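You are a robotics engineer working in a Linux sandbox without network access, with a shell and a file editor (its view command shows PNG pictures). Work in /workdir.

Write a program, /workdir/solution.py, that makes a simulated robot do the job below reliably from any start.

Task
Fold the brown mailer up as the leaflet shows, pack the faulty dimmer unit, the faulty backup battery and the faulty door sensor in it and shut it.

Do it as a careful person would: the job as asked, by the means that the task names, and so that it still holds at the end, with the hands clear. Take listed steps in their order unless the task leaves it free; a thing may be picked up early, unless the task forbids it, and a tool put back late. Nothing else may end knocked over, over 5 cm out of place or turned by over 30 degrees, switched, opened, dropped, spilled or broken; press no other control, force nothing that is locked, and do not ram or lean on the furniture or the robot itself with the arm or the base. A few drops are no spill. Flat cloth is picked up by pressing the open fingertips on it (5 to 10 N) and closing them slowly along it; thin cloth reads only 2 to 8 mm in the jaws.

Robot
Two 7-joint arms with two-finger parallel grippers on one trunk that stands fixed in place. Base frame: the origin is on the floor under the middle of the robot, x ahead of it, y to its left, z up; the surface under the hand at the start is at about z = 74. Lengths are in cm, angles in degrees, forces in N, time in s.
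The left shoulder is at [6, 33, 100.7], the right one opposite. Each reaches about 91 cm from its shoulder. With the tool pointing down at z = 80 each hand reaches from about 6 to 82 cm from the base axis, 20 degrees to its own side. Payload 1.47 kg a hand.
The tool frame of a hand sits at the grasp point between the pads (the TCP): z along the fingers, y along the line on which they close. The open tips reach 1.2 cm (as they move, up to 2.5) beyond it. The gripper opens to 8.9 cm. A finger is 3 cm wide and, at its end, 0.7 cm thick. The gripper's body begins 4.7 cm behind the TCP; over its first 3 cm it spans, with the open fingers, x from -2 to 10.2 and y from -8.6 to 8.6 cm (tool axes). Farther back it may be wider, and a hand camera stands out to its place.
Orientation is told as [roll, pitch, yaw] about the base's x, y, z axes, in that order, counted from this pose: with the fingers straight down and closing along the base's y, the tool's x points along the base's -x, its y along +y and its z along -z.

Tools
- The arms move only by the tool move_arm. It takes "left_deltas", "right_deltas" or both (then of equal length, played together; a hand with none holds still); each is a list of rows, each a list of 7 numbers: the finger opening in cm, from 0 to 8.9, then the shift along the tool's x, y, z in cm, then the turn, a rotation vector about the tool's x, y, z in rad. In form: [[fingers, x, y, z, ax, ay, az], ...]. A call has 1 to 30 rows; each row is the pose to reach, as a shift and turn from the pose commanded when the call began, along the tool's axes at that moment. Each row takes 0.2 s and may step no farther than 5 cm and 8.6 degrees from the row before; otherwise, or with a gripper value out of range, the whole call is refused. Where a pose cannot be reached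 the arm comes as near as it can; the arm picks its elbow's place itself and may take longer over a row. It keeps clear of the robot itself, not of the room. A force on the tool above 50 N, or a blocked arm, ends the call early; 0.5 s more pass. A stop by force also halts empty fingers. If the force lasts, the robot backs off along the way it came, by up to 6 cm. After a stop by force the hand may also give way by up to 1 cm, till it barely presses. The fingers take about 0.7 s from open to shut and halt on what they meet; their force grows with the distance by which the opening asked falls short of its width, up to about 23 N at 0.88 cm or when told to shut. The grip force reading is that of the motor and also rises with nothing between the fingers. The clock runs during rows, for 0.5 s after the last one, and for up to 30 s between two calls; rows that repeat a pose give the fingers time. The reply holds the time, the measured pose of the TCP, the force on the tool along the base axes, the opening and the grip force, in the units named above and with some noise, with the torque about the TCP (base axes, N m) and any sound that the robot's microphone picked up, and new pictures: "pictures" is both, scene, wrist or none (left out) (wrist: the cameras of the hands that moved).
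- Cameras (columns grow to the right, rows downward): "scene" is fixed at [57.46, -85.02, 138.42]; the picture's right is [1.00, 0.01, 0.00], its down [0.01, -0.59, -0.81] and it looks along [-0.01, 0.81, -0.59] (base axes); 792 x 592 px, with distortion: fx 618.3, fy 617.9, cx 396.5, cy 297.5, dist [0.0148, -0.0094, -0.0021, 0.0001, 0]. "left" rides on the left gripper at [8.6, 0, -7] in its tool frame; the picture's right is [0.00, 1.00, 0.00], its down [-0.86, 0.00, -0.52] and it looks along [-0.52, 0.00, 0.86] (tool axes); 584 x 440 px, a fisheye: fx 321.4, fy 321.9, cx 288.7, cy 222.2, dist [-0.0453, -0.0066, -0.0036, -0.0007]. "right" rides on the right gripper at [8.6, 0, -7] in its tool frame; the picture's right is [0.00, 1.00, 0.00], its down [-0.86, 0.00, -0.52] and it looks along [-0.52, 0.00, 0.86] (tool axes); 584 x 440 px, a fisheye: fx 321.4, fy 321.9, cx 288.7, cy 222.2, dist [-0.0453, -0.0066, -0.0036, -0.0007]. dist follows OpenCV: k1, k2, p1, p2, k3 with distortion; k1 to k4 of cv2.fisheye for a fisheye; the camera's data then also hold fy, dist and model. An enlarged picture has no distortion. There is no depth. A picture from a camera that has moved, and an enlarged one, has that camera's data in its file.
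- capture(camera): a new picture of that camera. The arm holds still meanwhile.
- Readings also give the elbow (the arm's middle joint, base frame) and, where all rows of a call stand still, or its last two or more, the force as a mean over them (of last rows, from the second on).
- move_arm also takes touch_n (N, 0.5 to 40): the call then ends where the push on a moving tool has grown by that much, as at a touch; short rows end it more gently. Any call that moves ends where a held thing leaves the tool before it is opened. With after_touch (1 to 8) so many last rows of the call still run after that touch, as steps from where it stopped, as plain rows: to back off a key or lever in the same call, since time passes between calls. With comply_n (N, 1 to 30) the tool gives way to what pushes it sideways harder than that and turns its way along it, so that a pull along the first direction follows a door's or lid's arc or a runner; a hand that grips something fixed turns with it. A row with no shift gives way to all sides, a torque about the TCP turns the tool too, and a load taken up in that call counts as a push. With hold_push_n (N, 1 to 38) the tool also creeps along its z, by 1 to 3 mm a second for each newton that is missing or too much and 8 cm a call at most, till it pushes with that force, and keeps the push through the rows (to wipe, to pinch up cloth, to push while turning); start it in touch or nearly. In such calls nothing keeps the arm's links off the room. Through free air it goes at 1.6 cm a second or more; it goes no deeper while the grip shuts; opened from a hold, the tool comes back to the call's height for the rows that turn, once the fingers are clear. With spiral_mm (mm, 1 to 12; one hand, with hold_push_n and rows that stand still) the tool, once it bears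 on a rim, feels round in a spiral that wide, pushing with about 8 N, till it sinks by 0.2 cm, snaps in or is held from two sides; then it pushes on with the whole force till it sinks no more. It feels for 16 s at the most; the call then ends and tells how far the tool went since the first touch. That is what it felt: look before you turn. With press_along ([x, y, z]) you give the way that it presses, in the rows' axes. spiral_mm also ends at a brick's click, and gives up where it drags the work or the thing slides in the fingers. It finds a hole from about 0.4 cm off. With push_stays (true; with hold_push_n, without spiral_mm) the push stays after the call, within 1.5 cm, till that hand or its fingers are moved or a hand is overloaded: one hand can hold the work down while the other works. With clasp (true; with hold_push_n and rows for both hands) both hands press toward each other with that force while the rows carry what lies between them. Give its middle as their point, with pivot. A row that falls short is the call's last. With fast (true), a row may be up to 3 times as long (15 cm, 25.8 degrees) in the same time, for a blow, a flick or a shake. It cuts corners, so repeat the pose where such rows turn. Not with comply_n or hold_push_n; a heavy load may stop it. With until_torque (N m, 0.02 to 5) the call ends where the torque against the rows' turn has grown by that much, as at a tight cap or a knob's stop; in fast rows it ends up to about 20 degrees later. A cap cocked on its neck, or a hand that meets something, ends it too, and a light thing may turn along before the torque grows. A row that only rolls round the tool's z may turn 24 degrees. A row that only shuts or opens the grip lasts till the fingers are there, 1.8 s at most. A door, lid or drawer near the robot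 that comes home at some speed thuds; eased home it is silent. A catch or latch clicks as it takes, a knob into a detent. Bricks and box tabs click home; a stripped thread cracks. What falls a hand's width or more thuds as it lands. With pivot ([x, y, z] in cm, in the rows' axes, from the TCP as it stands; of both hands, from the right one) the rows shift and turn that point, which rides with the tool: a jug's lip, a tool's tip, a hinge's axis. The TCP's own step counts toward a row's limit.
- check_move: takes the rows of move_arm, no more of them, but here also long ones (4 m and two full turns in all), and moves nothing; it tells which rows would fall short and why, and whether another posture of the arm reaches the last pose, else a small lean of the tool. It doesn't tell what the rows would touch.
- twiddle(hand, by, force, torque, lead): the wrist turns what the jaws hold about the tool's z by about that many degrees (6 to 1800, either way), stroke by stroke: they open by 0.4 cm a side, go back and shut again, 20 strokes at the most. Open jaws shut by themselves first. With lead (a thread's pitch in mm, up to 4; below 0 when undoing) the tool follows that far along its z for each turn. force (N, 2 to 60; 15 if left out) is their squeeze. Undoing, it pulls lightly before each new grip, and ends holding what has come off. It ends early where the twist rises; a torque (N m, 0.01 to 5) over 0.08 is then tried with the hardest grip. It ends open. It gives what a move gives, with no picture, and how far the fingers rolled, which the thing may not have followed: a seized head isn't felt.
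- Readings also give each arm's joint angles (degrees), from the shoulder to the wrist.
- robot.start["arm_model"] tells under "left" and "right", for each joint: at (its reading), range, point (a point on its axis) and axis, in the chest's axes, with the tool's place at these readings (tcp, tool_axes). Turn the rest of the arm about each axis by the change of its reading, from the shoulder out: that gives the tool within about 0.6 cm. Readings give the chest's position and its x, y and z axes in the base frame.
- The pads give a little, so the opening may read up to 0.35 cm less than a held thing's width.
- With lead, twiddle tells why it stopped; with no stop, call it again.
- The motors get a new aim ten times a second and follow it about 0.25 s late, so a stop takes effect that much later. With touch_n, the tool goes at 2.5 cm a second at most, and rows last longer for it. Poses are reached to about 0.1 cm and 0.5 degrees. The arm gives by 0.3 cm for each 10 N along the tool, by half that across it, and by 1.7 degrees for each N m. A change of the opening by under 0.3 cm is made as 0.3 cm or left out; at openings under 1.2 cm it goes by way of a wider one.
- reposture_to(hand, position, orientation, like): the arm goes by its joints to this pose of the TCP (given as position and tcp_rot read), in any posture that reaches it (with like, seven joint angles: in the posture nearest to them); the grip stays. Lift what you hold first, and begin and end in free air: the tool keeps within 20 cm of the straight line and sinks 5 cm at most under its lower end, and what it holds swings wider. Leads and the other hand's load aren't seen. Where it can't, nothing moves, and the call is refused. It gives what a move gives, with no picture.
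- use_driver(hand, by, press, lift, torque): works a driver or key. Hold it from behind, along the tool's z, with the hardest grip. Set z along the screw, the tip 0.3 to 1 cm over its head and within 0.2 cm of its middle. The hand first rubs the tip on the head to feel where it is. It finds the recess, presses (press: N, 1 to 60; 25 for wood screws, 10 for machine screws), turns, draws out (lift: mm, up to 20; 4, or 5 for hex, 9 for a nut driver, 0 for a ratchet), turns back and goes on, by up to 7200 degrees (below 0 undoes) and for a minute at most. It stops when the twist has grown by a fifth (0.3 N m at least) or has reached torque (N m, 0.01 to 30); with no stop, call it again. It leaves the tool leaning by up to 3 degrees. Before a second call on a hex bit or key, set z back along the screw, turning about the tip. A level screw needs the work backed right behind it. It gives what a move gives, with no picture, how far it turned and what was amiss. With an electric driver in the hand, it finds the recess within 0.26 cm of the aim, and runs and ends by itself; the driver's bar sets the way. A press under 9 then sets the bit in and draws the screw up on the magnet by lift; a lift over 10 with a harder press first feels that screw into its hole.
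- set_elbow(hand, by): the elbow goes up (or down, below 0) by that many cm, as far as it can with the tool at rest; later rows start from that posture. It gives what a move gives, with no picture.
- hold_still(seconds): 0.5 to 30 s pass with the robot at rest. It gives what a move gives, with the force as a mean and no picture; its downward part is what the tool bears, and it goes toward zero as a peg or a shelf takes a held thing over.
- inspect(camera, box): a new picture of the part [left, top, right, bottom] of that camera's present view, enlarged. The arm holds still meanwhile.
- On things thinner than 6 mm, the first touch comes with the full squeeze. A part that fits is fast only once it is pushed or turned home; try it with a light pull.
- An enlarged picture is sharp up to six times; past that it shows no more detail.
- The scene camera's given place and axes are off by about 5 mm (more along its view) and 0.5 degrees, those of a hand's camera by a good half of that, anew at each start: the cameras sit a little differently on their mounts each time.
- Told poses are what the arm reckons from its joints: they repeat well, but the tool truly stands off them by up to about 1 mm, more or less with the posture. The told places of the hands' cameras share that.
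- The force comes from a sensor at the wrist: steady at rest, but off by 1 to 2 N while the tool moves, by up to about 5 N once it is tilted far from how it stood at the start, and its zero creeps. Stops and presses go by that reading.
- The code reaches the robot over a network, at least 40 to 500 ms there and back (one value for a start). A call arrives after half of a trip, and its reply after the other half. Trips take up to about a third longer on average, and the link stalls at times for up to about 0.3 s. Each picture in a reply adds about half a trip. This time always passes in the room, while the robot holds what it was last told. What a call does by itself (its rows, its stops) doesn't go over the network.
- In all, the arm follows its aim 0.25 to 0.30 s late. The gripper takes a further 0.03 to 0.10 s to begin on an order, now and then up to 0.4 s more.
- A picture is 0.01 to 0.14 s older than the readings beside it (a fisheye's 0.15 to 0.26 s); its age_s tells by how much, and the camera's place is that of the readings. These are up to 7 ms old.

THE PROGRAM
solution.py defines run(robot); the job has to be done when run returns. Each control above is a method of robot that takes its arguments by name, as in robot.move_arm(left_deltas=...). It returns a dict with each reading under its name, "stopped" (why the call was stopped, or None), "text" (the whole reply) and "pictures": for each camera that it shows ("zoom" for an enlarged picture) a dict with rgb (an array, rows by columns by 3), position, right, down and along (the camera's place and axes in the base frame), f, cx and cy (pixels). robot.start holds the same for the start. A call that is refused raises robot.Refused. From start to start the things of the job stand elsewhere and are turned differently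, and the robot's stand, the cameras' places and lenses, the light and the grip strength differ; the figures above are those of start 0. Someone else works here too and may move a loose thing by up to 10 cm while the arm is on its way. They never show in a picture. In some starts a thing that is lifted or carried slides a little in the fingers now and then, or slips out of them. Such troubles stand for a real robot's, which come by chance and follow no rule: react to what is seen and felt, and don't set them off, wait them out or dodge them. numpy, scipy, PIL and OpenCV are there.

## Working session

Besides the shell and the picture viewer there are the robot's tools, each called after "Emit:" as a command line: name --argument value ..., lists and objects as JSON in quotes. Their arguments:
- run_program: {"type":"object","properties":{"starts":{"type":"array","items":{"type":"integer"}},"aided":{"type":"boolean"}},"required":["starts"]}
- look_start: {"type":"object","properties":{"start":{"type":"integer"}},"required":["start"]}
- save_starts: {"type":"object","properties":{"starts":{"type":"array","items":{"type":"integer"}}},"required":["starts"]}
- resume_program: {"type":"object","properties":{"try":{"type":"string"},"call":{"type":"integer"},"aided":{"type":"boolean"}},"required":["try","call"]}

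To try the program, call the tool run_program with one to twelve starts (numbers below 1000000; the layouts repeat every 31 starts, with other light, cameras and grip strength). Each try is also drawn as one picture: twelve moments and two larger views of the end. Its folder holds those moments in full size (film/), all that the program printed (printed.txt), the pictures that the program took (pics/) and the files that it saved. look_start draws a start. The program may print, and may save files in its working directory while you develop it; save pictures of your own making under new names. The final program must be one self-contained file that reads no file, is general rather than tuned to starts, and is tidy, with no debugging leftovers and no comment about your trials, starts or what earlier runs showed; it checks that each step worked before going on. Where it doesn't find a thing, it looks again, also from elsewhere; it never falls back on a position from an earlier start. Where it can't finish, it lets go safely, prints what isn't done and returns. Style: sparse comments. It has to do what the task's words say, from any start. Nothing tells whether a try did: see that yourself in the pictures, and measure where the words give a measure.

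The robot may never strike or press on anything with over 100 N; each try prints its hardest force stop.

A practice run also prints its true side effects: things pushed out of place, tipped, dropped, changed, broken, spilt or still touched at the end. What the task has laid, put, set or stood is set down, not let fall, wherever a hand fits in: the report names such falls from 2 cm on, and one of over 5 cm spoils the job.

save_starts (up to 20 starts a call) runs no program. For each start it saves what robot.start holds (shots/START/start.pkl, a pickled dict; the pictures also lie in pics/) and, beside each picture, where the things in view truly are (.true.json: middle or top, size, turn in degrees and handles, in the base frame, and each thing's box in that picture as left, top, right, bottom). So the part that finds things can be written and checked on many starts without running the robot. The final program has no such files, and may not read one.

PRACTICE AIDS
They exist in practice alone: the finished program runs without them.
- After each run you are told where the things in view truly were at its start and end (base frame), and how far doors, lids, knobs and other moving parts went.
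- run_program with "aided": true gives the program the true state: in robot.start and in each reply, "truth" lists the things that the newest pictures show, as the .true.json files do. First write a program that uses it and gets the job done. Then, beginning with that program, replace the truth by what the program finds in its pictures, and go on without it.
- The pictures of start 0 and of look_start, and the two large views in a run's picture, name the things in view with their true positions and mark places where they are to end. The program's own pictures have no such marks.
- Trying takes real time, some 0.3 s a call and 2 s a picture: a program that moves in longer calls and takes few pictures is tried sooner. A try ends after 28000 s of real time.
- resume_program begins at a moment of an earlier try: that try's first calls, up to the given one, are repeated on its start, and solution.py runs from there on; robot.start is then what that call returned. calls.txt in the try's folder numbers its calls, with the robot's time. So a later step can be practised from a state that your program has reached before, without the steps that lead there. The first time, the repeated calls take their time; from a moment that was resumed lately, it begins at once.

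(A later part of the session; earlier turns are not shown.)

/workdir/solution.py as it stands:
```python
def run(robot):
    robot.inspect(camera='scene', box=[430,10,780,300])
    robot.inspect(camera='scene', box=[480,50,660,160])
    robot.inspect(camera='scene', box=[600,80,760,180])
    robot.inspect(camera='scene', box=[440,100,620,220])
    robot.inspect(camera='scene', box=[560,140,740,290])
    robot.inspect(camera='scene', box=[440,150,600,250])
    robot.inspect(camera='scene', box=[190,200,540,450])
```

View /workdir/v/o.png

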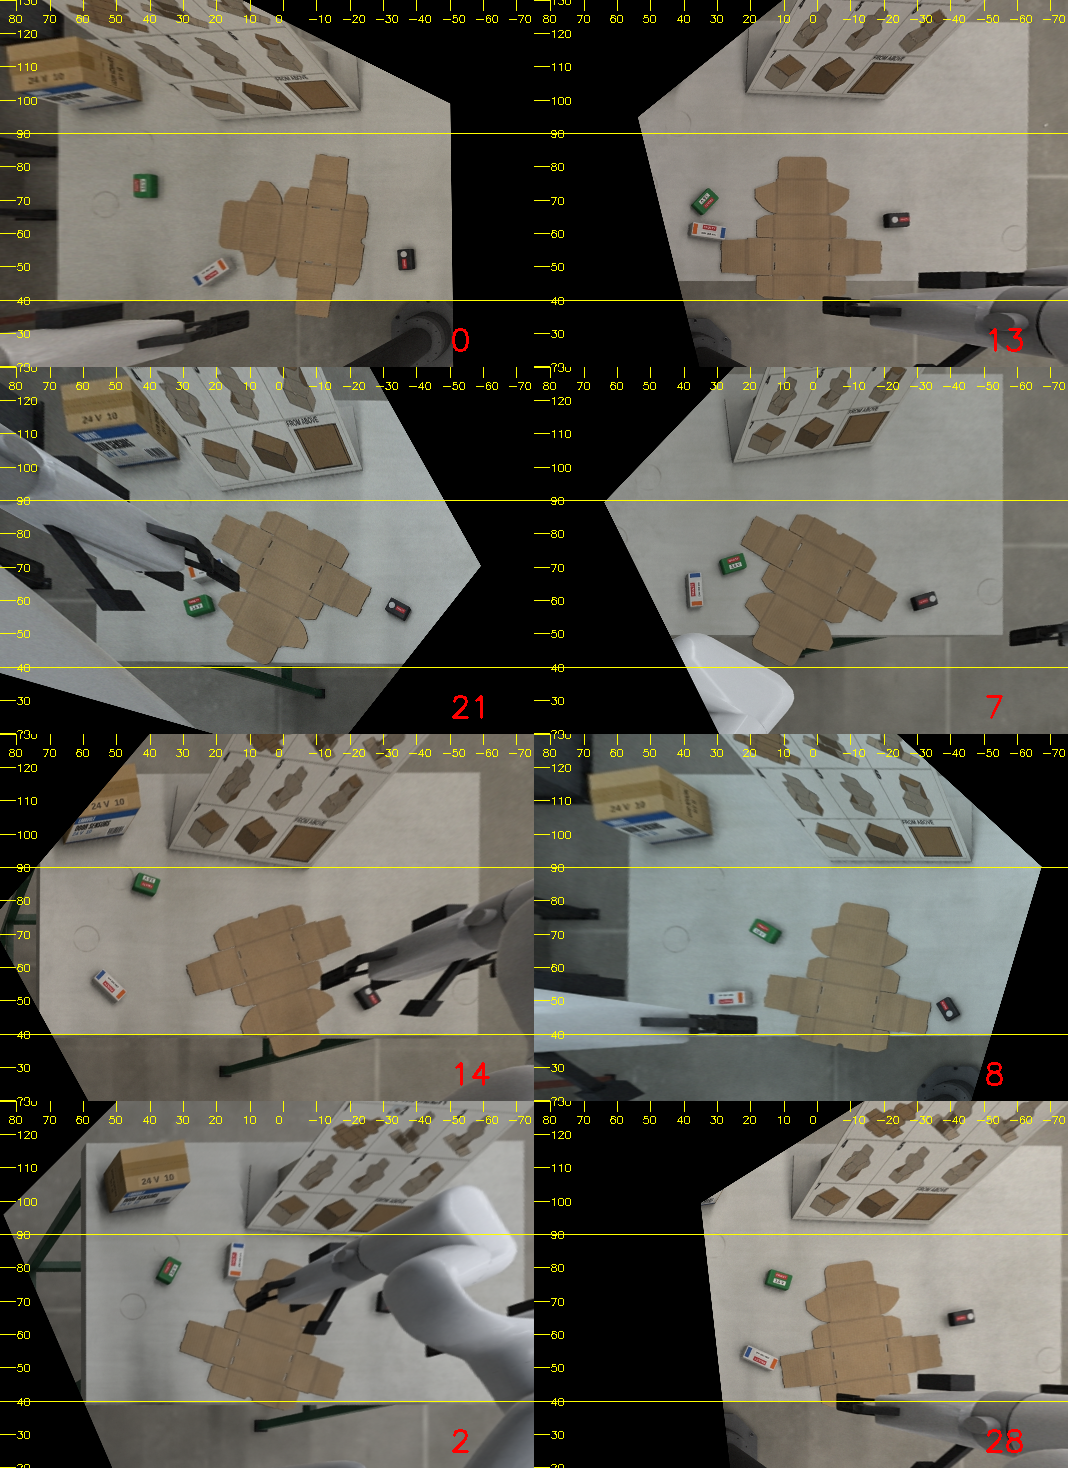

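```bash
cd /workdir/dev && cat > lib.py <<'E'
import numpy as np
import cv2
from scipy.spatial.transform import Rotation as Rot

DOWN = np.diag([-1.0, 1.0, -1.0])
HANDS = ('left', 'right')


def rot(axis, deg):
    axis = np.asarray(axis, float)
    return Rot.from_rotvec(axis / np.linalg.norm(axis) * np.radians(deg)).as_matrix()


def rpy(r, p, y):
    return Rot.from_euler('xyz', [r, p, y], degrees=True).as_matrix() @ DOWN


def to_rpy(R):
    return Rot.from_matrix(R @ DOWN).as_euler('xyz', degrees=True)


class Pose:
    def __init__(self, p, R, w):
        self.p, self.R, self.w = np.array(p, float), np.array(R, float), float(w)

    def but(self, p=None, R=None, w=None, d=(0, 0, 0)):
        return Pose((self.p if p is None else np.array(p, float)) + d, self.R if R is None else R, self.w if w is None else w)


def blend(a, b, t):
    v = Rot.from_matrix(b.R @ a.R.T).as_rotvec()
    return Pose(a.p + (b.p - a.p) * t, Rot.from_rotvec(v * t).as_matrix() @ a.R, b.w)


def steps(a, b, cm, deg):
    turn = np.degrees(Rot.from_matrix(b.R @ a.R.T).magnitude())
    return max(np.linalg.norm(b.p - a.p) / cm, turn / deg)


class Arms:
    def __init__(self, robot):
        self.robot, self.last, self.cmd = robot, robot.start, {}
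        for h in HANDS:
            self.cmd[h] = self.measured(h)
            self.cmd[h].w = min(8.9, self.cmd[h].w)

    def measured(self, h):
        return Pose(self.last[h + '_position'], rpy(*self.last[h + '_tcp_rot']), self.last[h + '_width'])

    def force(self, h):
        return np.array(self.last[h + '_force'])

    def sync(self, h):
        self.cmd[h] = self.measured(h).but(w=self.cmd[h].w)

    def go(self, left=None, right=None, cm=4.0, deg=8.0, pictures=None, **kw):
        paths = {h: ([p] if isinstance(p, Pose) else list(p)) for h, p in (('left', left), ('right', right)) if p is not None}
        n = max(len(p) for p in paths.values())
        rows = {h: [] for h in paths}
        at = {h: self.cmd[h] for h in paths}
        for i in range(n):
            to = {h: p[min(i, len(p) - 1)] for h, p in paths.items()}
            k = max(1, int(np.ceil(max(steps(at[h], to[h], cm, deg) for h in paths) - 1e-6)))
            for h in paths:
                rows[h] += [blend(at[h], to[h], (j + 1) / k) for j in range(k)]
            at = to
        total = len(next(iter(rows.values())))
        for i in range(0, total, 30):
            args = dict(kw)
            for h in paths:
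                c = self.cmd[h]
                args[h + '_deltas'] = [[float(np.clip(q.w, 0, 8.9)), *map(float, c.R.T @ (q.p - c.p)),
                                        *map(float, Rot.from_matrix(c.R.T @ q.R).as_rotvec())] for q in rows[h][i:i + 30]]
            if pictures and i + 30 >= total:
                args['pictures'] = pictures
            self.last = self.robot.move_arm(**args)
            for h in paths:
                self.cmd[h] = rows[h][i:i + 30][-1]
            if self.last['stopped']:
                for h in paths:
                    self.sync(h)
                break
        return self.last


def show(A, tag=''):
    r = A.last
    s = f"{tag} t={r['time_s']}"
    for h in HANDS:
        m = A.measured(h)
        e = m.p - A.cmd[h].p
        ea = np.degrees(Rot.from_matrix(m.R @ A.cmd[h].R.T).magnitude())
        s += f" | {h[0].upper()} {r[h+'_position']} e{np.round(e,2).tolist()} {ea:.1f}d F{r[h+'_force']} w{r[h+'_width']}"
    if r['stopped']:
        s += ' STOP ' + str(r['stopped'])
    extra = [l for l in r['text'].split('\n') if not l.startswith(('left_', 'right_', 'time_s', 'chest'))]
    print(s, extra or '')
E
cat > build.sh <<'E'
#!/bin/bash
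cd /workdir/dev; cat "$@" > ../solution.py
E
chmod +x build.sh
cat > e1.py <<'E'

def run(robot):
    A = Arms(robot)
    # start 13: scene camera on the left side
    A.go(left=Pose([60, 22, 100], rpy(0, 0, 0), 0), right=Pose([62, -35, 85], rpy(0, 0, 0), 0)); show(A)
    print(A.last['text'])
    A.go(right=Pose([55, -35, 78], rpy(0, 0, 0), 0)); show(A)
    A.go(right=Pose([55, -35, 74], rpy(0, 0, 0), 0), cm=0.2, touch_n=3); show(A, 'closed')
    print(A.last['text'])
    A.go(right=A.cmd['right'].but(d=(0, 0, 0.0))); show(A)
    for w in (2, 4, 6, 8.9):
        A.go(right=[Pose([55, -35, 77.5], rpy(0, 0, 0), A.cmd['right'].w), Pose([55, -35, 77.5], rpy(0, 0, 0), w)]); show(A)
        A.go(right=Pose([55, -35, 74], rpy(0, 0, 0), w), cm=0.15, touch_n=3); show(A, f'w{w}')
    A.go(right=Pose([55, -35, 95], rpy(0, 0, 0), 8.9))
    def shot():
        r = robot.inspect(camera='scene', box=[250, 0, 650, 300])
    A.go(left=Pose([52, 22, 92], rpy(0, 0, 0), 0), pictures='both'); show(A)
    shot()
    A.go(left=Pose([52, 22, 92], rpy(0, 0, 90), 0), pictures='both'); show(A)
    shot()
    A.go(left=Pose([52, 22, 92], rpy(0, 0, 90), 4.5), pictures='both'); show(A)
    shot()
    A.go(left=Pose([52, 22, 92], rpy(0, 0, 90), 8.9), pictures='both'); show(A)
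    shot()
    print(A.last['text'])
E
./build.sh lib.py e1.py
```

```text
(no output)
```

Emit:
run_program --starts '[13]' --aided true

```text
start 13: the program ran to its end; ended at 38 s after 21 calls; force stops 0; side effects: none; picture: runs/004_start13/film.png
truly, at the start (base frame, cm): brown mailer middle [52.3, 3.9, 74.1], turned -90.0 degrees; faulty dimmer unit middle [59.7, 32.6, 74.9], turned -98.0 degrees; brown mailer inside top [52.7, 3.9, 74.3], turned -90.0 degrees; faulty backup battery middle [68.5, 33.3, 74.8], turned 136.0 degrees; faulty door sensor middle [63.1, -23.9, 74.8], turned -87.0 degrees; brown mailer right front ear middle [43.3, -6.9, 74.1], turned to -0.0 degrees (shut 90.0, open 0.0); brown mailer right outer wall middle [52.2, -8.6, 74.1], turned to -0.0 degrees (shut 90.0, open 0.0); brown mailer right wall top middle [52.2, -12.6, 74.1], turned to 0.0 degrees (shut 90.0, open 0.0); brown mailer right inner wall middle [52.2, -16.5, 74.1], turned to 0.0 degrees (shut 90.0, open 0.0); brown mailer front wall middle [43.3, 4.0, 74.1], turned to -0.0 degrees (shut 90.0, open 0.0); brown mailer right back ear middle [61.2, -7.1, 74.1], turned to 0.0 degrees (shut 90.0, open 0.0); brown mailer left front ear middle [43.5, 14.9, 74.1], turned to -0.0 degrees (shut 90.0, open 0.0); brown mailer left wall top middle [52.4, 20.4, 74.1], turned to 0.0 degrees (shut 90.0, open 0.0); brown mailer left inner wall middle [52.4, 24.3, 74.1], turned to 0.0 degrees (shut 90.0, open 0.0); brown mailer left outer wall middle [52.4, 16.4, 74.1], turned to -0.0 degrees (shut 90.0, open 0.0); brown mailer back wall middle [61.4, 3.8, 74.1], turned to -0.0 degrees (shut 90.0, open 0.0)
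truly, at the end (base frame, cm): brown mailer middle [52.3, 3.9, 74.1], turned -90.0 degrees; faulty dimmer unit middle [59.7, 32.6, 74.9], turned -98.0 degrees; brown mailer inside top [52.7, 3.9, 74.3], turned -90.0 degrees; faulty backup battery middle [68.5, 33.3, 74.8], turned 136.0 degrees; faulty door sensor middle [63.1, -23.9, 74.8], turned -87.0 degrees; brown mailer left wall top middle [52.4, 20.4, 74.1], turned to 0.0 degrees (shut 90.0, open 0.0); brown mailer left inner wall middle [52.4, 24.3, 74.1], turned to 0.0 degrees (shut 90.0, open 0.0); brown mailer left outer wall middle [52.4, 16.4, 74.1], turned to -0.0 degrees (shut 90.0, open 0.0); brown mailer left front ear middle [43.5, 14.9, 74.1], turned to -0.0 degrees (shut 90.0, open 0.0); brown mailer left back ear middle [61.3, 14.7, 74.1], turned to 0.0 degrees (shut 90.0, open 0.0); brown mailer left lid wing middle [70.3, 14.2, 74.1], turned to 0.0 degrees (shut 90.0, open 0.0); brown mailer front wall middle [43.3, 4.0, 74.1], turned to -0.0 degrees (shut 90.0, open 0.0); brown mailer back wall middle [61.4, 3.8, 74.1], turned to -0.0 degrees (shut 90.0, open 0.0); brown mailer right inner wall middle [52.2, -16.5, 74.1], turned to 0.0 degrees (shut 90.0, open 0.0); brown mailer right wall top middle [52.2, -12.6, 74.1], turned to 0.0 degrees (shut 90.0, open 0.0); brown mailer lid middle [70.3, 3.8, 74.1], turned to -0.0 degrees (shut 90.0, open 0.0)
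truly, parts that move: brown mailer right front ear turns from 90 (shut) to 0 (open) degrees: -0 at the start, -0 to -0 on the way, -0 at the end; brown mailer right outer wall turns from 90 (shut) to 0 (open) degrees: -0 at the start, -0 to -0 on the way, -0 at the end; brown mailer right wall top turns from 90 (shut) to 0 (open) degrees: 0 at the start, 0 to 0 on the way, 0 at the end; brown mailer right inner wall turns from 90 (shut) to 0 (open) degrees: 0 at the start, 0 to 0 on the way, 0 at the end; brown mailer front wall turns from 90 (shut) to 0 (open) degrees: -0 at the start, -0 to -0 on the way, -0 at the end; brown mailer right back ear turns from 90 (shut) to 0 (open) degrees: 0 at the start, 0 to 0 on the way, 0 at the end; brown mailer left front ear turns from 90 (shut) to 0 (open) degrees: -0 at the start, -0 to -0 on the way, -0 at the end; brown mailer left wall top turns from 90 (shut) to 0 (open) degrees: 0 at the start, 0 to 0 on the way, 0 at the end
[59.98, 21.96, 100.14] e[-0.02, -0.04, 0.14] 0.2d F[-0.1, -0.3, -0.1] w0.0 | R [55.02, -35.05, 77.44] e[0.02, -0.05, -0.06] 0.4d F[0.1, 0.1, -0.1] w8.88 ["right joints allow a turn about the tool's z of: [360.0, -30.0]"]
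w8.9 t=26.9 | L [59.97, 21.97, 100.14] e[-0.03, -0.03, 0.14] 0.2d F[-0.2, -0.4, -0.2] w0.0 | R [55.09, -35.06, 75.23] e[0.0, 0.0, 0.0] 0.0d F[-0.1, -0.2, 0.6] w8.88 STOP stopped in row 18 (right hand): the force on the tool changed by as much as was asked; the commanded pose now lies on the row's line, as far along as the tool got ["right joints allow a turn about the tool's z of: [360.0, -30.0]", "stopped in row 18 (right hand): the force on the tool changed by as much as was asked; the commanded pose now lies on the row's line, as far along as the tool got"]
 t=30.7 | L [52.01, 22.02, 92.04] e[0.01, 0.02, 0.04] 0.2d F[-0.1, -0.1, 0.2] w0.0 | R [54.93, -34.98, 94.99] e[-0.07, 0.02, -0.01] 0.2d F[-0.1, 0.1, 0.3] w8.88 ["left joints allow a turn about the tool's z of: [0.0, -340.0]"]
 t=34.3 | L [51.98, 22.02, 92.05] e[-0.02, 0.02, 0.05] 0.2d F[0.2, 0.0, 0.0] w0.0 | R [54.94, -34.98, 94.99] e[-0.06, 0.02, -0.01] 0.2d F[0.0, 0.0, 0.1] w8.88 ["left joints allow a turn about the tool's z of: [90.0, -250.0]"]
 t=36.0 | L [51.98, 22.02, 92.05] e[-0.02, 0.02, 0.05] 0.2d F[0.2, 0.1, 0.0] w4.51 | R [54.94, -34.97, 94.99] e[-0.06, 0.03, -0.01] 0.3d F[0.0, 0.0, 0.3] w8.88 ["left joints allow a turn about the tool's z of: [90.0, -250.0]"]
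 t=37.8 | L [51.98, 22.03, 92.05] e[-0.02, 0.03, 0.05] 0.2d F[0.1, 0.2, 0.0] w8.83 | R [54.94, -34.97, 94.99] e[-0.06, 0.03, -0.01] 0.3d F[0.0, 0.2, 0.2] w8.88 ["left joints allow a turn about the tool's z of: [90.0, -250.0]"]
time_s: 37.8
left_position: [51.98, 22.03, 92.05]
left_tcp_rot: [0.2, 0.0, 90.0]
left_force: [0.1, 0.2, 0.0]
left_mean force: [0.15, 0.11, 0.05]
left_wrist_torque: [-0.03, 0.03, 0.0]
left_width: 8.83
left_gripper_force: 0.1
left_joint angles: [35.8, 3.9, -22.8, 120.6, 1.9, 56.0, -78.0]
left_elbow: [12.71, 30.7, 129.6]
right_position: [54.94, -34.97, 94.99]
right_tcp_rot: [0.3, -0.1, 0.1]
right_force: [0.0, 0.2, 0.2]
right_mean force: [0.07, 0.13, 0.15]
right_wrist_torque: [-0.03, 0.0, 0.0]
right_width: 8.88
right_gripper_force: 0.1
right_joint angles: [-61.4, 9.5, 61.8, 114.1, -9.3, 61.6, -175.5]
right_elbow: [13.59, -37.19, 129.2]
left joints allow a turn about the tool's z of: [90.0, -250.0]
chest position: [0.02, -0.02, 100.69]
chest axes: [[1.0, 0.0, 0.0], [0.0, 1.0, 0.0], [0.0, 0.0, 1.0]]
```

```bash
cd /workdir; cut -c1-260 runs/004_start13/printed.txt | grep -v '^left_\|^right_[a-ik-z]' | head -40; ls runs/004_start13/pics; cat > dev/mont.py <<'E'
import sys,glob
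from PIL import Image, ImageDraw
def mont(fs,out,cols=2,w=792):
    ims=[Image.open(f).convert('RGB') for f in fs]
    h=int(w*0.75); rows=(len(ims)+cols-1)//cols
    W=Image.new('RGB',(cols*w,rows*h))
    for i,(f,im) in enumerate(zip(fs,ims)):
        im=im.resize((w,int(im.height*w/im.width)),Image.LANCZOS); ImageDraw.Draw(im).text((4,4),f.split('/')[-1],fill=(255,255,0))
        W.paste(im,((i%cols)*w,(i//cols)*h))
    W.save(out)
if __name__=='__main__':
    cols=int(sys.argv[1]); w=int(sys.argv[2]); mont(sys.argv[3:],'/workdir/v/m.png',cols,w)
E
python3 dev/mont.py 2 792 runs/004_start13/pics/*zoom.png
```

```text
 t=3.2 | L [59.98, 21.98, 100.18] e[-0.02, -0.02, 0.18] 0.2d F[-0.4, -0.3, -0.4] w0.0 | R [61.98, -34.92, 85.01] e[-0.02, 0.08, 0.01] 0.2d F[-0.1, -0.1, 0.0] w0.0 ["left joints allow a turn about the tool's z of: [0.0, -360.0]", "right joints allow a turn abou
time_s: 3.2
right_joint angles: [-18.3, 25.6, 18.4, 104.3, -10.1, 51.7, -175.4]
left joints allow a turn about the tool's z of: [0.0, -360.0]
right joints allow a turn about the tool's z of: [360.0, 0.0]
chest position: [0.02, -0.02, 100.69]
chest axes: [[1.0, 0.0, 0.0], [0.0, 1.0, 0.0], [0.0, 0.0, 1.0]]
 t=5.3 | L [59.98, 21.99, 100.13] e[-0.02, -0.01, 0.13] 0.2d F[-0.5, -0.3, -0.2] w0.0 | R [55.0, -35.01, 77.97] e[0.0, -0.01, -0.03] 0.2d F[0.0, 0.2, -0.1] w0.0 ["right joints allow a turn about the tool's z of: [360.0, -30.0]"]
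closed t=8.0 | L [59.97, 21.99, 100.13] e[-0.03, -0.01, 0.13] 0.2d F[-0.3, -0.2, -0.3] w0.0 | R [55.04, -35.0, 76.45] e[0.0, 0.0, 0.0] 0.0d F[-0.2, 0.2, 0.7] w0.0 STOP stopped in row 10 (right hand): the force on the tool changed by as much as was asked; the c
time_s: 8.0
right_joint angles: [-19.6, 24.2, 17.2, 123.6, -12.7, 33.9, -173.5]
right joints allow a turn about the tool's z of: [360.0, -30.0]
chest position: [0.02, -0.02, 100.69]
chest axes: [[1.0, 0.0, 0.0], [0.0, 1.0, 0.0], [0.0, 0.0, 1.0]]
stopped in row 10 (right hand): the force on the tool changed by as much as was asked; the commanded pose now lies on the row's line, as far along as the tool got
 t=8.9 | L [59.97, 21.99, 100.13] e[-0.03, -0.01, 0.13] 0.2d F[-0.3, -0.2, -0.4] w0.0 | R [55.04, -35.0, 76.45] e[0.0, 0.0, 0.0] 0.1d F[-0.1, -0.1, 0.5] w0.0 ["right joints allow a turn about the tool's z of: [360.0, -30.0]"]
 t=10.5 | L [59.98, 21.99, 100.13] e[-0.02, -0.01, 0.13] 0.2d F[-0.5, -0.2, -0.3] w0.0 | R [55.0, -34.95, 77.49] e[0.0, 0.05, -0.01] 0.3d F[0.1, 0.0, -0.1] w2.0 ["right joints allow a turn about the tool's z of: [360.0, -30.0]"]
w2 t=12.8 | L [59.98, 21.99, 100.13] e[-0.02, -0.01, 0.13] 0.2d F[-0.3, -0.2, -0.4] w0.0 | R [55.01, -35.01, 76.53] e[0.0, 0.0, 0.0] 0.0d F[0.1, -0.2, -0.1] w2.0 STOP stopped in row 8 (right hand): the force on the tool changed by as much as was asked; the com
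 t=14.1 | L [59.98, 21.96, 100.13] e[-0.02, -0.04, 0.13] 0.2d F[-0.3, -0.3, -0.3] w0.0 | R [55.0, -35.0, 77.43] e[0.0, 0.0, -0.07] 0.4d F[0.0, -0.1, -0.2] w4.0 ["right joints allow a turn about the tool's z of: [360.0, -30.0]"]
w4 t=16.7 | L [59.98, 21.95, 100.14] e[-0.02, -0.05, 0.14] 0.2d F[-0.2, -0.3, -0.4] w0.0 | R [55.04, -35.06, 76.42] e[0.0, 0.0, 0.0] 0.0d F[0.0, 0.3, 0.7] w4.0 STOP stopped in row 10 (right hand): the force on the tool changed by as much as was asked; the comm
 t=18.2 | L [59.98, 21.95, 100.14] e[-0.02, -0.05, 0.14] 0.2d F[-0.3, -0.2, -0.3] w0.0 | R [54.98, -34.96, 77.49] e[-0.02, 0.04, -0.01] 0.4d F[-0.1, 0.1, 0.0] w6.0 ["right joints allow a turn about the tool's z of: [360.0, -30.0]"]
w6 t=21.2 | L [59.98, 21.95, 100.14] e[-0.02, -0.05, 0.14] 0.2d F[-0.1, 0.0, -0.3] w0.0 | R [54.94, -34.92, 76.1] e[0.0, 0.0, 0.0] 0.0d F[-0.1, 0.0, 0.4] w6.0 STOP stopped in row 12 (right hand): the force on the tool changed by as much as was asked; the comma
 t=22.7 | L [59.98, 21.96, 100.14] e[-0.02, -0.04, 0.14] 0.2d F[-0.1, -0.3, -0.1] w0.0 | R [55.02, -35.05, 77.44] e[0.02, -0.05, -0.06] 0.4d F[0.1, 0.1, -0.1] w8.88 ["right joints allow a turn about the tool's z of: [360.0, -30.0]"]
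w8.9 t=26.9 | L [59.97, 21.97, 100.14] e[-0.03, -0.03, 0.14] 0.2d F[-0.2, -0.4, -0.2] w0.0 | R [55.09, -35.06, 75.23] e[0.0, 0.0, 0.0] 0.0d F[-0.1, -0.2, 0.6] w8.88 STOP stopped in row 18 (right hand): the force on the tool changed by as much as was asked; the
 t=30.7 | L [52.01, 22.02, 92.04] e[0.01, 0.02, 0.04] 0.2d F[-0.1, -0.1, 0.2] w0.0 | R [54.93, -34.98, 94.99] e[-0.07, 0.02, -0.01] 0.2d F[-0.1, 0.1, 0.3] w8.88 ["left joints allow a turn about the tool's z of: [0.0, -340.0]"]
 t=34.3 | L [51.98, 22.02, 92.05] e[-0.02, 0.02, 0.05] 0.2d F[0.2, 0.0, 0.0] w0.0 | R [54.94, -34.98, 94.99] e[-0.06, 0.02, -0.01] 0.2d F[0.0, 0.0, 0.1] w8.88 ["left joints allow a turn about the tool's z of: [90.0, -250.0]"]
 t=36.0 | L [51.98, 22.02, 92.05] e[-0.02, 0.02, 0.05] 0.2d F[0.2, 0.1, 0.0] w4.51 | R [54.94, -34.97, 94.99] e[-0.06, 0.03, -0.01] 0.3d F[0.0, 0.0, 0.3] w8.88 ["left joints allow a turn about the tool's z of: [90.0, -250.0]"]
 t=37.8 | L [51.98, 22.03, 92.05] e[-0.02, 0.03, 0.05] 0.2d F[0.1, 0.2, 0.0] w8.83 | R [54.94, -34.97, 94.99] e[-0.06, 0.03, -0.01] 0.3d F[0.0, 0.2, 0.2] w8.88 ["left joints allow a turn about the tool's z of: [90.0, -250.0]"]
time_s: 37.8
right_joint angles: [-61.4, 9.5, 61.8, 114.1, -9.3, 61.6, -175.5]
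left joints allow a turn about the tool's z of: [90.0, -250.0]
chest position: [0.02, -0.02, 100.69]
chest axes: [[1.0, 0.0, 0.0], [0.0, 1.0, 0.0], [0.0, 0.0, 1.0]]
000_left.json
000_left.png
000_right.json
000_right.png
000_scene.json
000_scene.png
019_left.json
019_left.png
019_scene.json
019_scene.png
020_zoom.json
020_zoom.png
021_left.json
021_left.png
021_scene.json
021_scene.png
022_zoom.json
022_zoom.png
023_left.json
023_left.png
023_scene.json
023_scene.png
024_zoom.json
024_zoom.png
025_left.json
025_left.png
025_scene.json
025_scene.png
026_zoom.json
026_zoom.png
```

View /workdir/v/m.png

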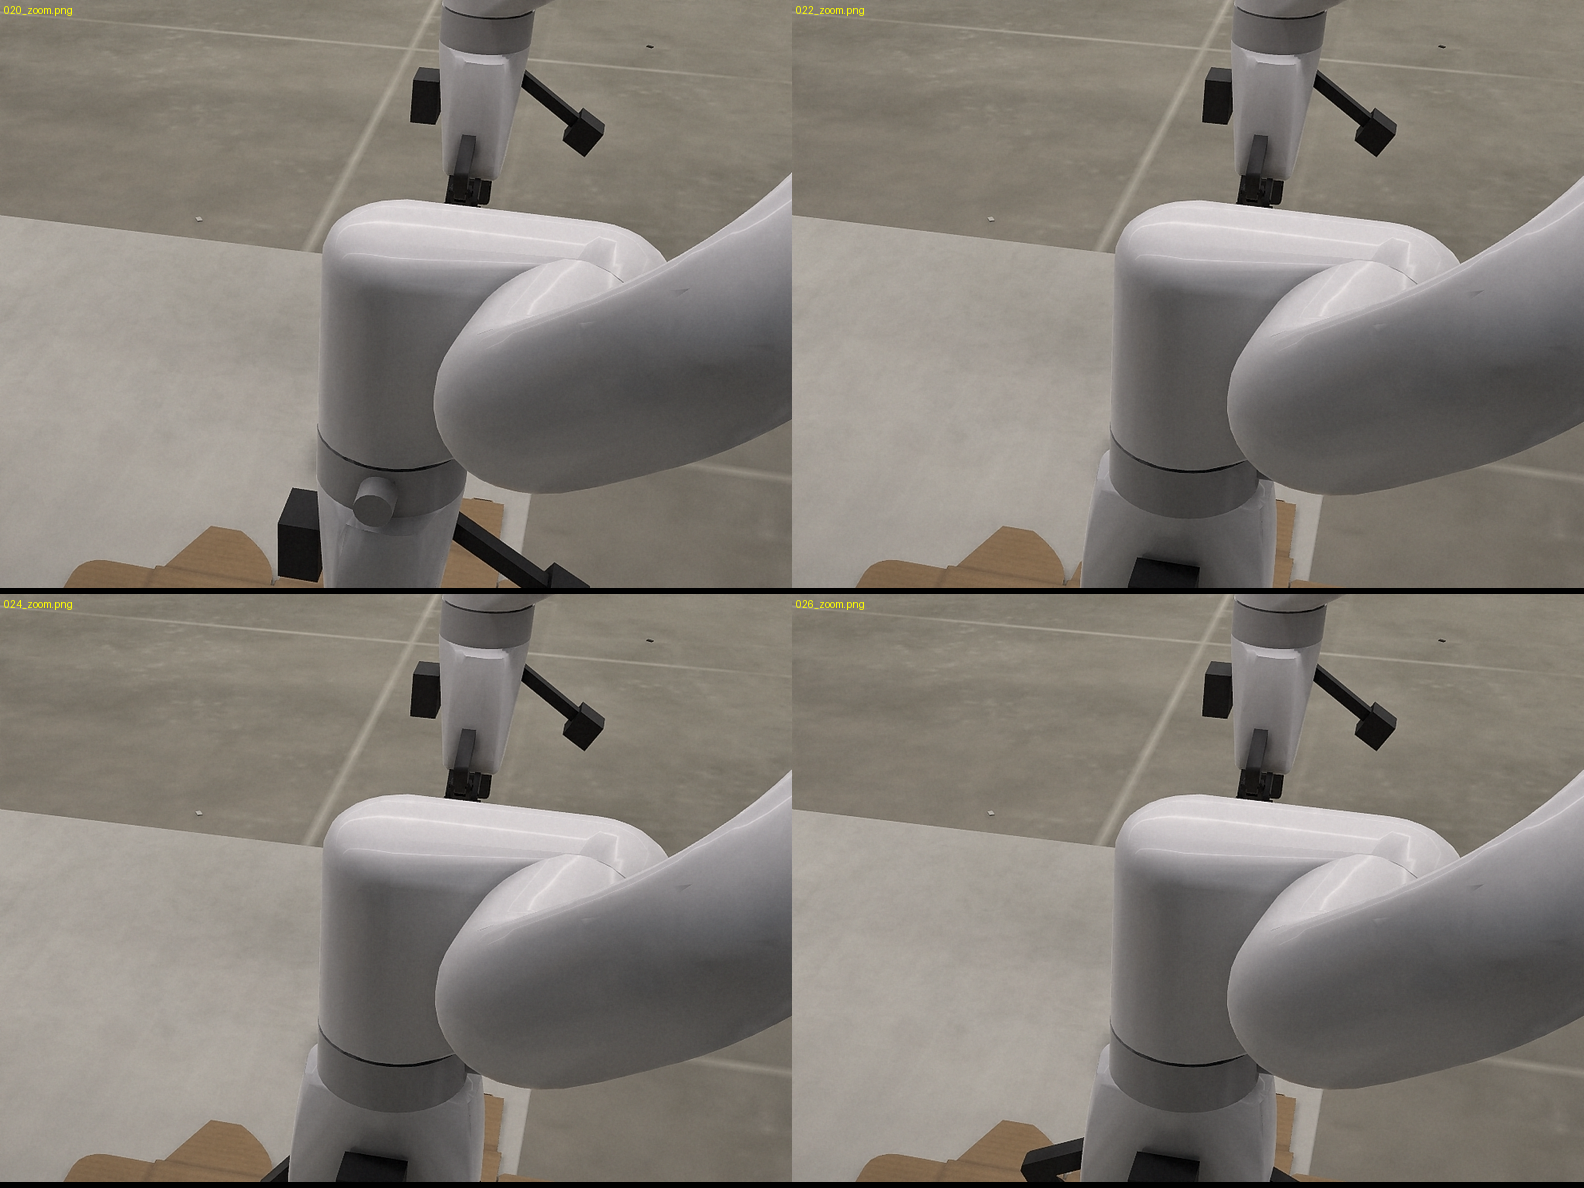

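```bash
cd /workdir/dev && python3 - <<'E'
s=open('lib.py').read()
a=s.index('def show(')
s=s[:a]+'''def show(A, tag='', hands=HANDS):
    r = A.last
    s = f"{tag} t={r['time_s']}"
    for h in hands:
        m = A.measured(h)
        e = m.p - A.cmd[h].p
        ea = np.degrees(Rot.from_matrix(m.R @ A.cmd[h].R.T).magnitude())
        s += f" | {h[0].upper()} {r[h+'_position']} e{np.linalg.norm(e):.2f} {ea:.1f}d F{r[h+'_force']} w{r[h+'_width']}"
    if r['stopped']:
        s += ' STOP ' + str(r['stopped'])[:70]
    extra = [l[:150] for l in r['text'].split('\\n') if not l.startswith(('left_', 'right_', 'time_s', 'chest', 'stopped', 'left joints', 'right joints', 'picture'))]
    LOG.write(s + ' ' + (str(extra) if extra else '') + '\\n'); LOG.flush()


def note(*a):
    print(*a, file=LOG); LOG.flush()


LOG = open('log.txt', 'w')
SHORT = {'left': 'L', 'right': 'R', 'front': 'F', 'back': 'B', 'wall': 'w', 'ear': 'e', 'outer': 'o', 'inner': 'i', 'top': 't', 'lid': 'lid', 'wing': 'W', 'tuck': 'tuck', 'flap': ''}


def truth(A, tag='', cam='scene', r=None):
    r = r or A.robot.capture(camera=cam)
    out = {}
    s = ''
    for t in r.get('truth') or []:
        n = t['name']
        if n == 'brown mailer':
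            s = f"box {t['centre']} {t['yaw']} tilt {t['tilt']}"
            out['box'] = t
        elif 'now' in t:
            out[''.join(SHORT[w] for w in n.split()[2:])] = t['now']
    note('   T', tag, s, ' '.join(f'{k}={v:.0f}' for k, v in sorted(out.items()) if k != 'box'))
    return out


def zoom_at(A, X, r=12, cam='scene'):
    p = A.robot.start['pictures'].get(cam) or SCENE
    d = np.array(X) - p['position']
    z = d @ p['along']
    u, v = p['cx'] + p['f'] * (d @ p['right']) / z, p['cy'] + p['f'] * (d @ p['down']) / z
    k = p['f'] * r / z
    return A.robot.inspect(camera=cam, box=[int(max(0, u - k * 1.33)), int(max(0, v - k)), int(min(792, u + k * 1.33)), int(min(592, v + k))])
'''
open('lib.py','w').write(s)
E
cat > e2.py <<'E'

def run(robot):
    A = Arms(robot)
    p = robot.start['pictures']['scene']
    # hand square to the scene camera
    P = np.array([52, 0, 96.])
    a = P - p['position']; a /= np.linalg.norm(a)
    A.go(left=Pose([30, 55, 100], rpy(0, 0, 40), 0), right=Pose(P, rpy(0, 0, 0), 0)); show(A)
    R1 = rot([1, 0, 0], -30) @ rpy(0, 0, 0)
    A.go(right=Pose(P, R1, 0)); show(A); note(A.last['text'])
    zoom_at(A, P - R1[:, 2] * 8, 14)
    R2 = rot([1, 0, 0], -30) @ rpy(0, 0, -90)
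    for w in (0, 4.5, 8.9):
        A.go(right=Pose(P, R2, w)); A.go(right=Pose(P, R2, w)); show(A); note(A.last['right_tcp_rot'])
        zoom_at(A, P - R2[:, 2] * 6, 11)
        zoom_at(A, P - R2[:, 2] * 1, 5)
    R3 = rot([1, 0, 0], -30) @ rpy(0, 0, -180)
    A.go(right=Pose(P, R3, 0)); show(A); note(A.last['right_tcp_rot'])
    zoom_at(A, P - R3[:, 2] * 1, 5)
E
./build.sh lib.py e2.py
```

```text
(no output)
```

Emit:
run_program --starts '[13]' --aided true

```text
start 13: the program ran to its end; ended at 18 s after 17 calls; force stops 0; side effects: none; picture: runs/005_start13/film.png
truly, at the start (base frame, cm): brown mailer middle [52.3, 3.9, 74.1], turned -90.0 degrees; faulty dimmer unit middle [59.7, 32.6, 74.9], turned -98.0 degrees; brown mailer inside top [52.7, 3.9, 74.3], turned -90.0 degrees; faulty backup battery middle [68.5, 33.3, 74.8], turned 136.0 degrees; faulty door sensor middle [63.1, -23.9, 74.8], turned -87.0 degrees; brown mailer right front ear middle [43.3, -6.9, 74.1], turned to -0.0 degrees (shut 90.0, open 0.0); brown mailer right outer wall middle [52.2, -8.6, 74.1], turned to -0.0 degrees (shut 90.0, open 0.0); brown mailer right wall top middle [52.2, -12.6, 74.1], turned to 0.0 degrees (shut 90.0, open 0.0); brown mailer right inner wall middle [52.2, -16.5, 74.1], turned to 0.0 degrees (shut 90.0, open 0.0); brown mailer front wall middle [43.3, 4.0, 74.1], turned to -0.0 degrees (shut 90.0, open 0.0); brown mailer right back ear middle [61.2, -7.1, 74.1], turned to 0.0 degrees (shut 90.0, open 0.0); brown mailer left front ear middle [43.5, 14.9, 74.1], turned to -0.0 degrees (shut 90.0, open 0.0); brown mailer left wall top middle [52.4, 20.4, 74.1], turned to 0.0 degrees (shut 90.0, open 0.0); brown mailer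 left inner wall middle [52.4, 24.3, 74.1], turned to 0.0 degrees (shut 90.0, open 0.0); brown mailer left outer wall middle [52.4, 16.4, 74.1], turned to -0.0 degrees (shut 90.0, open 0.0); brown mailer back wall middle [61.4, 3.8, 74.1], turned to -0.0 degrees (shut 90.0, open 0.0)
truly, at the end (base frame, cm): brown mailer middle [52.3, 3.9, 74.1], turned -90.0 degrees; faulty dimmer unit middle [59.7, 32.6, 74.9], turned -98.0 degrees; brown mailer inside top [52.7, 3.9, 74.3], turned -90.0 degrees; faulty backup battery middle [68.5, 33.3, 74.8], turned 136.0 degrees; faulty door sensor middle [63.1, -23.9, 74.8], turned -87.0 degrees; brown mailer right outer wall middle [52.2, -8.6, 74.1], turned to -0.0 degrees (shut 90.0, open 0.0); brown mailer front wall middle [43.3, 4.0, 74.1], turned to -0.0 degrees (shut 90.0, open 0.0); brown mailer back wall middle [61.4, 3.8, 74.1], turned to -0.0 degrees (shut 90.0, open 0.0); brown mailer right front ear middle [43.3, -6.9, 74.1], turned to -0.0 degrees (shut 90.0, open 0.0); brown mailer right back ear middle [61.2, -7.1, 74.1], turned to 0.0 degrees (shut 90.0, open 0.0); brown mailer right wall top middle [52.2, -12.6, 74.1], turned to 0.0 degrees (shut 90.0, open 0.0); brown mailer left outer wall middle [52.4, 16.4, 74.1], turned to -0.0 degrees (shut 90.0, open 0.0); brown mailer right inner wall middle [52.2, -16.5, 74.1], turned to 0.0 degrees (shut 90.0, open 0.0); brown mailer left front ear middle [43.5, 14.9, 74.1], turned to -0.0 degrees (shut 90.0, open 0.0); brown mailer left back ear middle [61.3, 14.7, 74.1], turned to 0.0 degrees (shut 90.0, open 0.0); brown mailer lid middle [70.3, 3.8, 74.1], turned to -0.0 degrees (shut 90.0, open 0.0)
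truly, parts that move: brown mailer right front ear turns from 90 (shut) to 0 (open) degrees: -0 at the start, -0 to -0 on the way, -0 at the end; brown mailer right outer wall turns from 90 (shut) to 0 (open) degrees: -0 at the start, -0 to -0 on the way, -0 at the end; brown mailer right wall top turns from 90 (shut) to 0 (open) degrees: 0 at the start, 0 to 0 on the way, 0 at the end; brown mailer right inner wall turns from 90 (shut) to 0 (open) degrees: 0 at the start, 0 to 0 on the way, 0 at the end; brown mailer front wall turns from 90 (shut) to 0 (open) degrees: -0 at the start, -0 to -0 on the way, -0 at the end; brown mailer right back ear turns from 90 (shut) to 0 (open) degrees: 0 at the start, 0 to 0 on the way, 0 at the end; brown mailer left front ear turns from 90 (shut) to 0 (open) degrees: -0 at the start, -0 to -0 on the way, -0 at the end; brown mailer left wall top turns from 90 (shut) to 0 (open) degrees: 0 at the start, 0 to 0 on the way, 0 at the end
```

```bash
cd /workdir; ls runs/005_start13; grep -v "^left_\|^chest" runs/005_start13/log.txt | cut -c1-200; cat runs/005_start13/pics/001_zoom.json 2>/dev/null; python3 dev/mont.py 3 600 runs/005_start13/pics/*zoom.png
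```

```text
calls.txt
film
film.png
log.txt
pics
printed.txt
solution.py
 t=2.5 | L [29.97, 55.07, 100.01] e0.08 0.4d F[-0.3, -0.9, 0.3] w0.0 | R [51.99, -0.02, 96.01] e0.02 0.1d F[0.0, -0.2, 0.2] w0.0 
 t=4.1 | L [29.98, 55.03, 99.99] e0.04 0.2d F[-0.4, -0.6, -0.1] w0.0 | R [52.01, 0.01, 95.92] e0.08 0.2d F[0.0, -0.1, -0.3] w0.0 
time_s: 4.1
right_position: [52.01, 0.01, 95.92]
right_tcp_rot: [-29.9, 0.1, -0.1]
right_force: [0.0, -0.1, -0.3]
right_wrist_torque: [0.0, 0.03, 0.02]
right_width: 0.0
right_gripper_force: 22.9
right_joint angles: [42.7, 38.7, 3.5, 64.4, -22.7, 98.9, -133.2]
right_elbow: [22.21, -17.51, 120.29]
right joints allow a turn about the tool's z of: [340.0, -40.0]
 t=8.3 | L [29.99, 55.03, 99.99] e0.03 0.2d F[-0.3, -0.3, -0.1] w0.0 | R [52.0, -0.05, 96.05] e0.07 0.2d F[0.1, 0.2, -0.1] w0.0 
[0.0, -29.8, -90.0]
 t=11.1 | L [29.99, 55.03, 99.99] e0.03 0.2d F[-0.3, -0.4, -0.2] w0.0 | R [52.01, -0.05, 96.05] e0.07 0.2d F[0.1, 0.0, -0.2] w4.51 
[0.0, -29.8, -90.0]
 t=13.8 | L [29.99, 55.03, 99.99] e0.03 0.2d F[-0.2, -0.3, -0.2] w0.0 | R [52.01, -0.05, 96.05] e0.07 0.2d F[0.2, 0.1, -0.1] w8.88 
[0.0, -29.8, -90.0]
 t=17.4 | L [29.99, 55.03, 99.98] e0.04 0.2d F[-0.2, -0.5, 0.0] w0.0 | R [51.99, 0.06, 95.97] e0.07 0.2d F[0.3, 0.1, 0.1] w0.0 
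[30.1, -0.1, 179.8]
```

View /workdir/v/m.png

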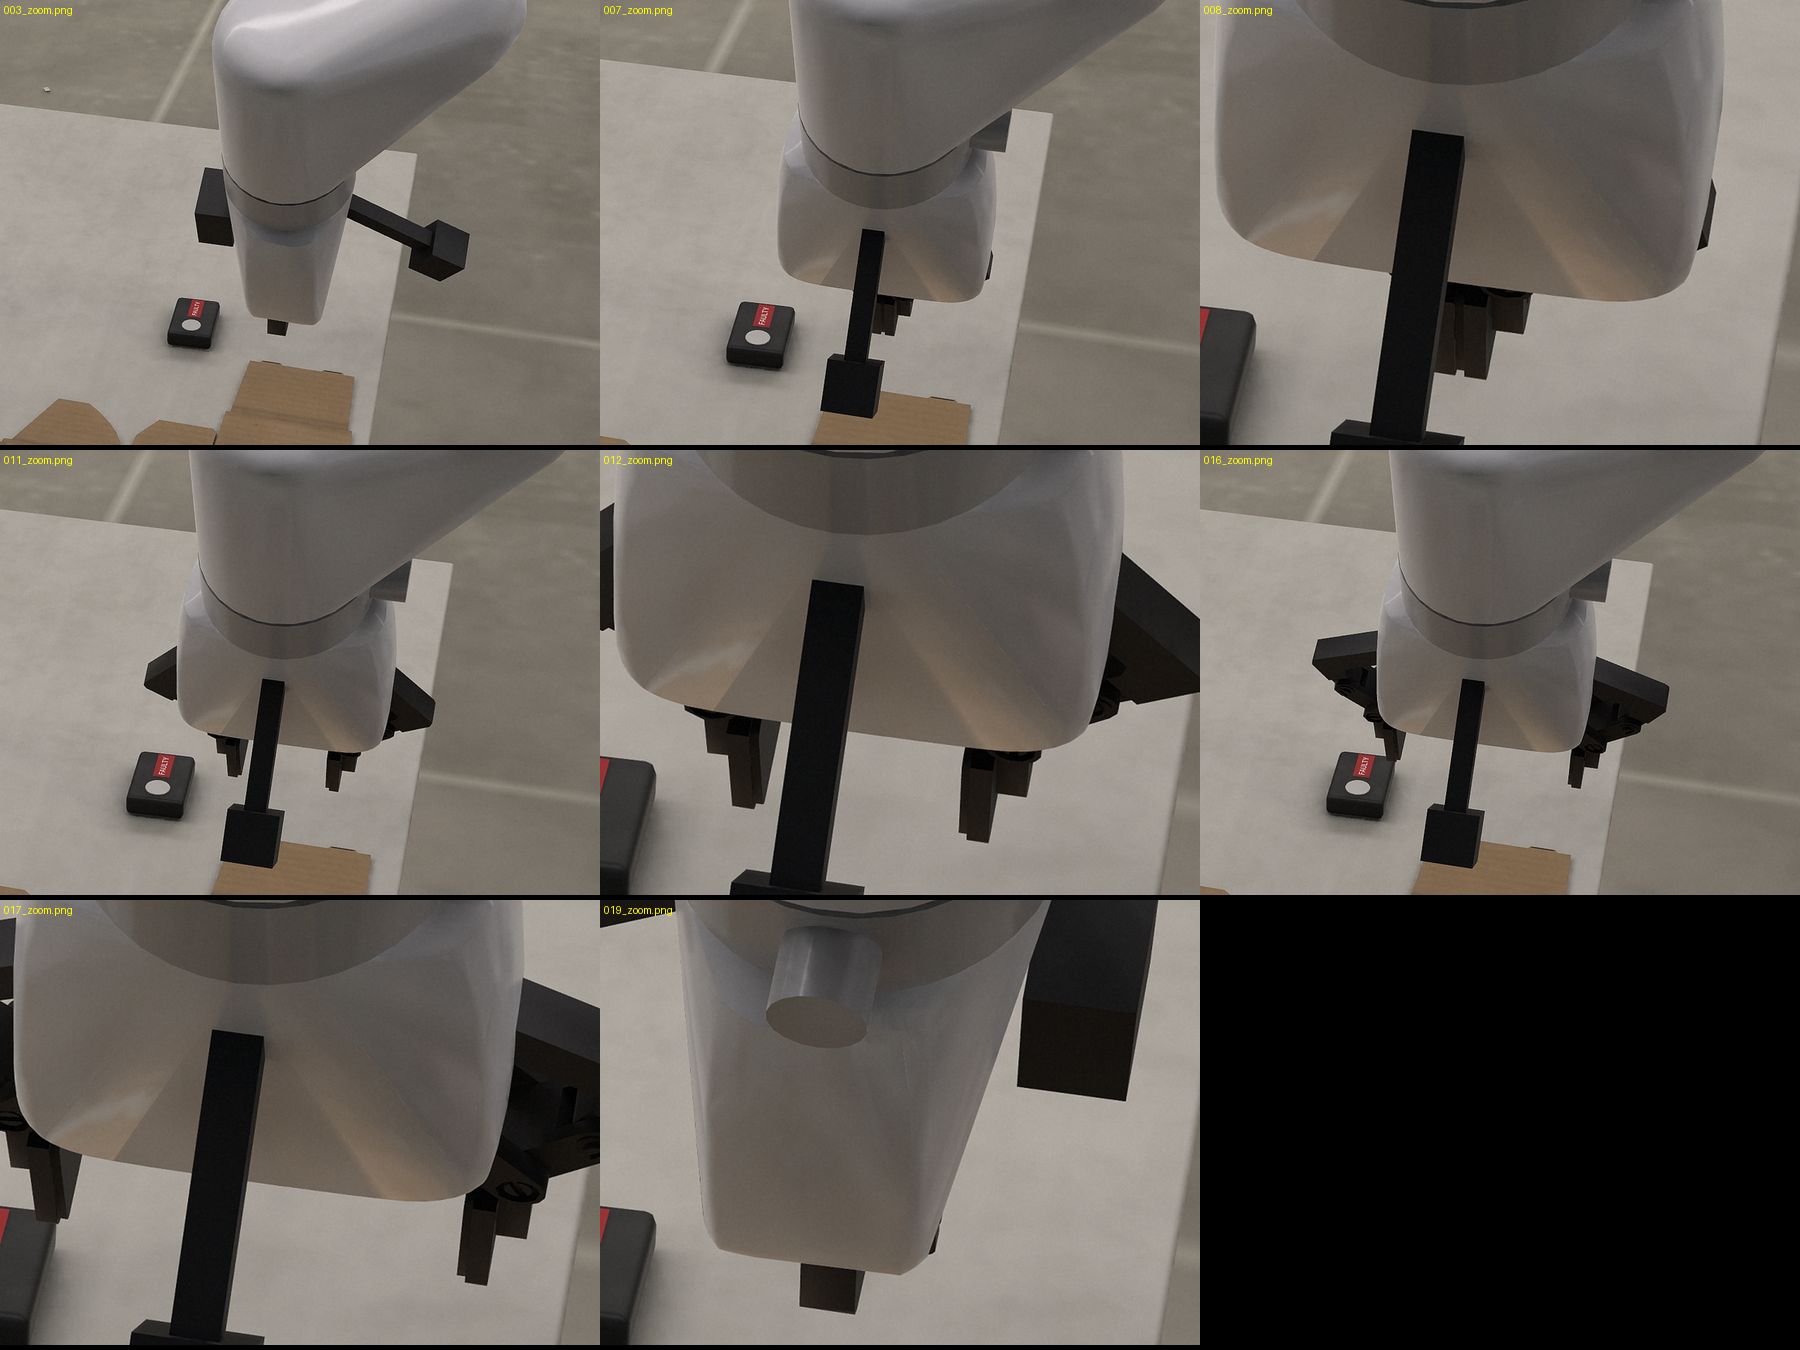

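```bash
cd /workdir/dev && cat >> lib.py <<'E'


TABLE = 74.0
CARD = 0.3
UP = np.array([0.0, 0.0, 1.0])


def tip_length(w):
    s = np.clip((w / 2 - 0.9) / 5.5, -1, 1)
    return 5.5 * np.sqrt(1 - s * s) - 2.98


def tip_pose(X, R, w=0.0, x=0.0, y=0.0):
    """The pose that puts the point (x, y) of the fingertips' plane at X."""
    return Pose(np.asarray(X, float) - R @ [x, y, tip_length(w)], R, w)
E
cat > e3.py <<'E'

def run(robot):
    A = Arms(robot)
    P = np.array([52, 10, 90.])
    A.go(left=Pose([30, 55, 100], rpy(0, 0, 40), 0), right=Pose(P, rpy(0, 0, 0), 0)); show(A)
    R1 = rot([1, 0, 0], 35) @ rpy(0, 0, 0)
    A.go(right=Pose(P, R1, 0)); show(A); note(A.last['right_tcp_rot'])
    zoom_at(A, P - R1[:, 2] * 7, 12)
    R2 = rot([1, 0, 0], 35) @ rpy(0, 0, -90)
    for w in (0, 4.5, 8.9):
        A.go(right=[Pose(P, R2, w)] * 5); show(A); note(A.last['right_tcp_rot'])
        zoom_at(A, P - R2[:, 2] * 5, 10)
    Rh = rot([1, 0, 0], 20) @ rpy(0, 0, -270)
    A.go(right=tip_pose([52.3, -9, 84], rpy(0, 0, -180)))
    A.go(right=tip_pose([52.3, -9, 75.5], Rh)); show(A)
    A.go(right=[A.cmd['right']] * 10, hold_push_n=15, push_stays=True, press_along=list(Rh.T @ -UP)); show(A, 'hold')
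    R = rot([0, 1, 0], -50) @ rpy(0, 0, 180)
    H = np.array([46.9, 3.9 + 3, 74.15])
    def C(phi, r=5.5):
        a = np.radians(phi)
        return tip_pose(H + r * np.array([-np.cos(a), 0, np.sin(a)]), R, x=1.5)
    A.go(left=Pose([34, 20, 90], rpy(0, 0, 100), 0))
    A.go(left=Pose([34, 10, 90], rpy(0, 0, 180), 0))
    A.go(left=[C(0, 11).but(d=(0, 0, 8)), C(0, 11).but(d=(0, 0, -3)), C(-30, 6.3)]); show(A); note(A.last['left_joint angles'])
    truth(A)
    last = -30
    for top in (30, 60, 90, 110, 130, 150):
        for ph in range(last + 15, top + 1, 15):
            A.go(left=[C(ph - 7.5), C(ph), C(ph), C(ph)]); show(A, f'phi {ph}')
        A.go(left=C(top))
        truth(A, f'at {top}')
        last = max(-30, top - 75)
        A.go(left=[C(p) for p in range(top, last - 1, -5)]); show(A)
        truth(A, 'released')
    robot.hold_still(seconds=10)
    truth(A, 'after 10')
    robot.hold_still(seconds=30)
    truth(A, 'after 40')
E
./build.sh lib.py e3.py
```

```text
(no output)
```

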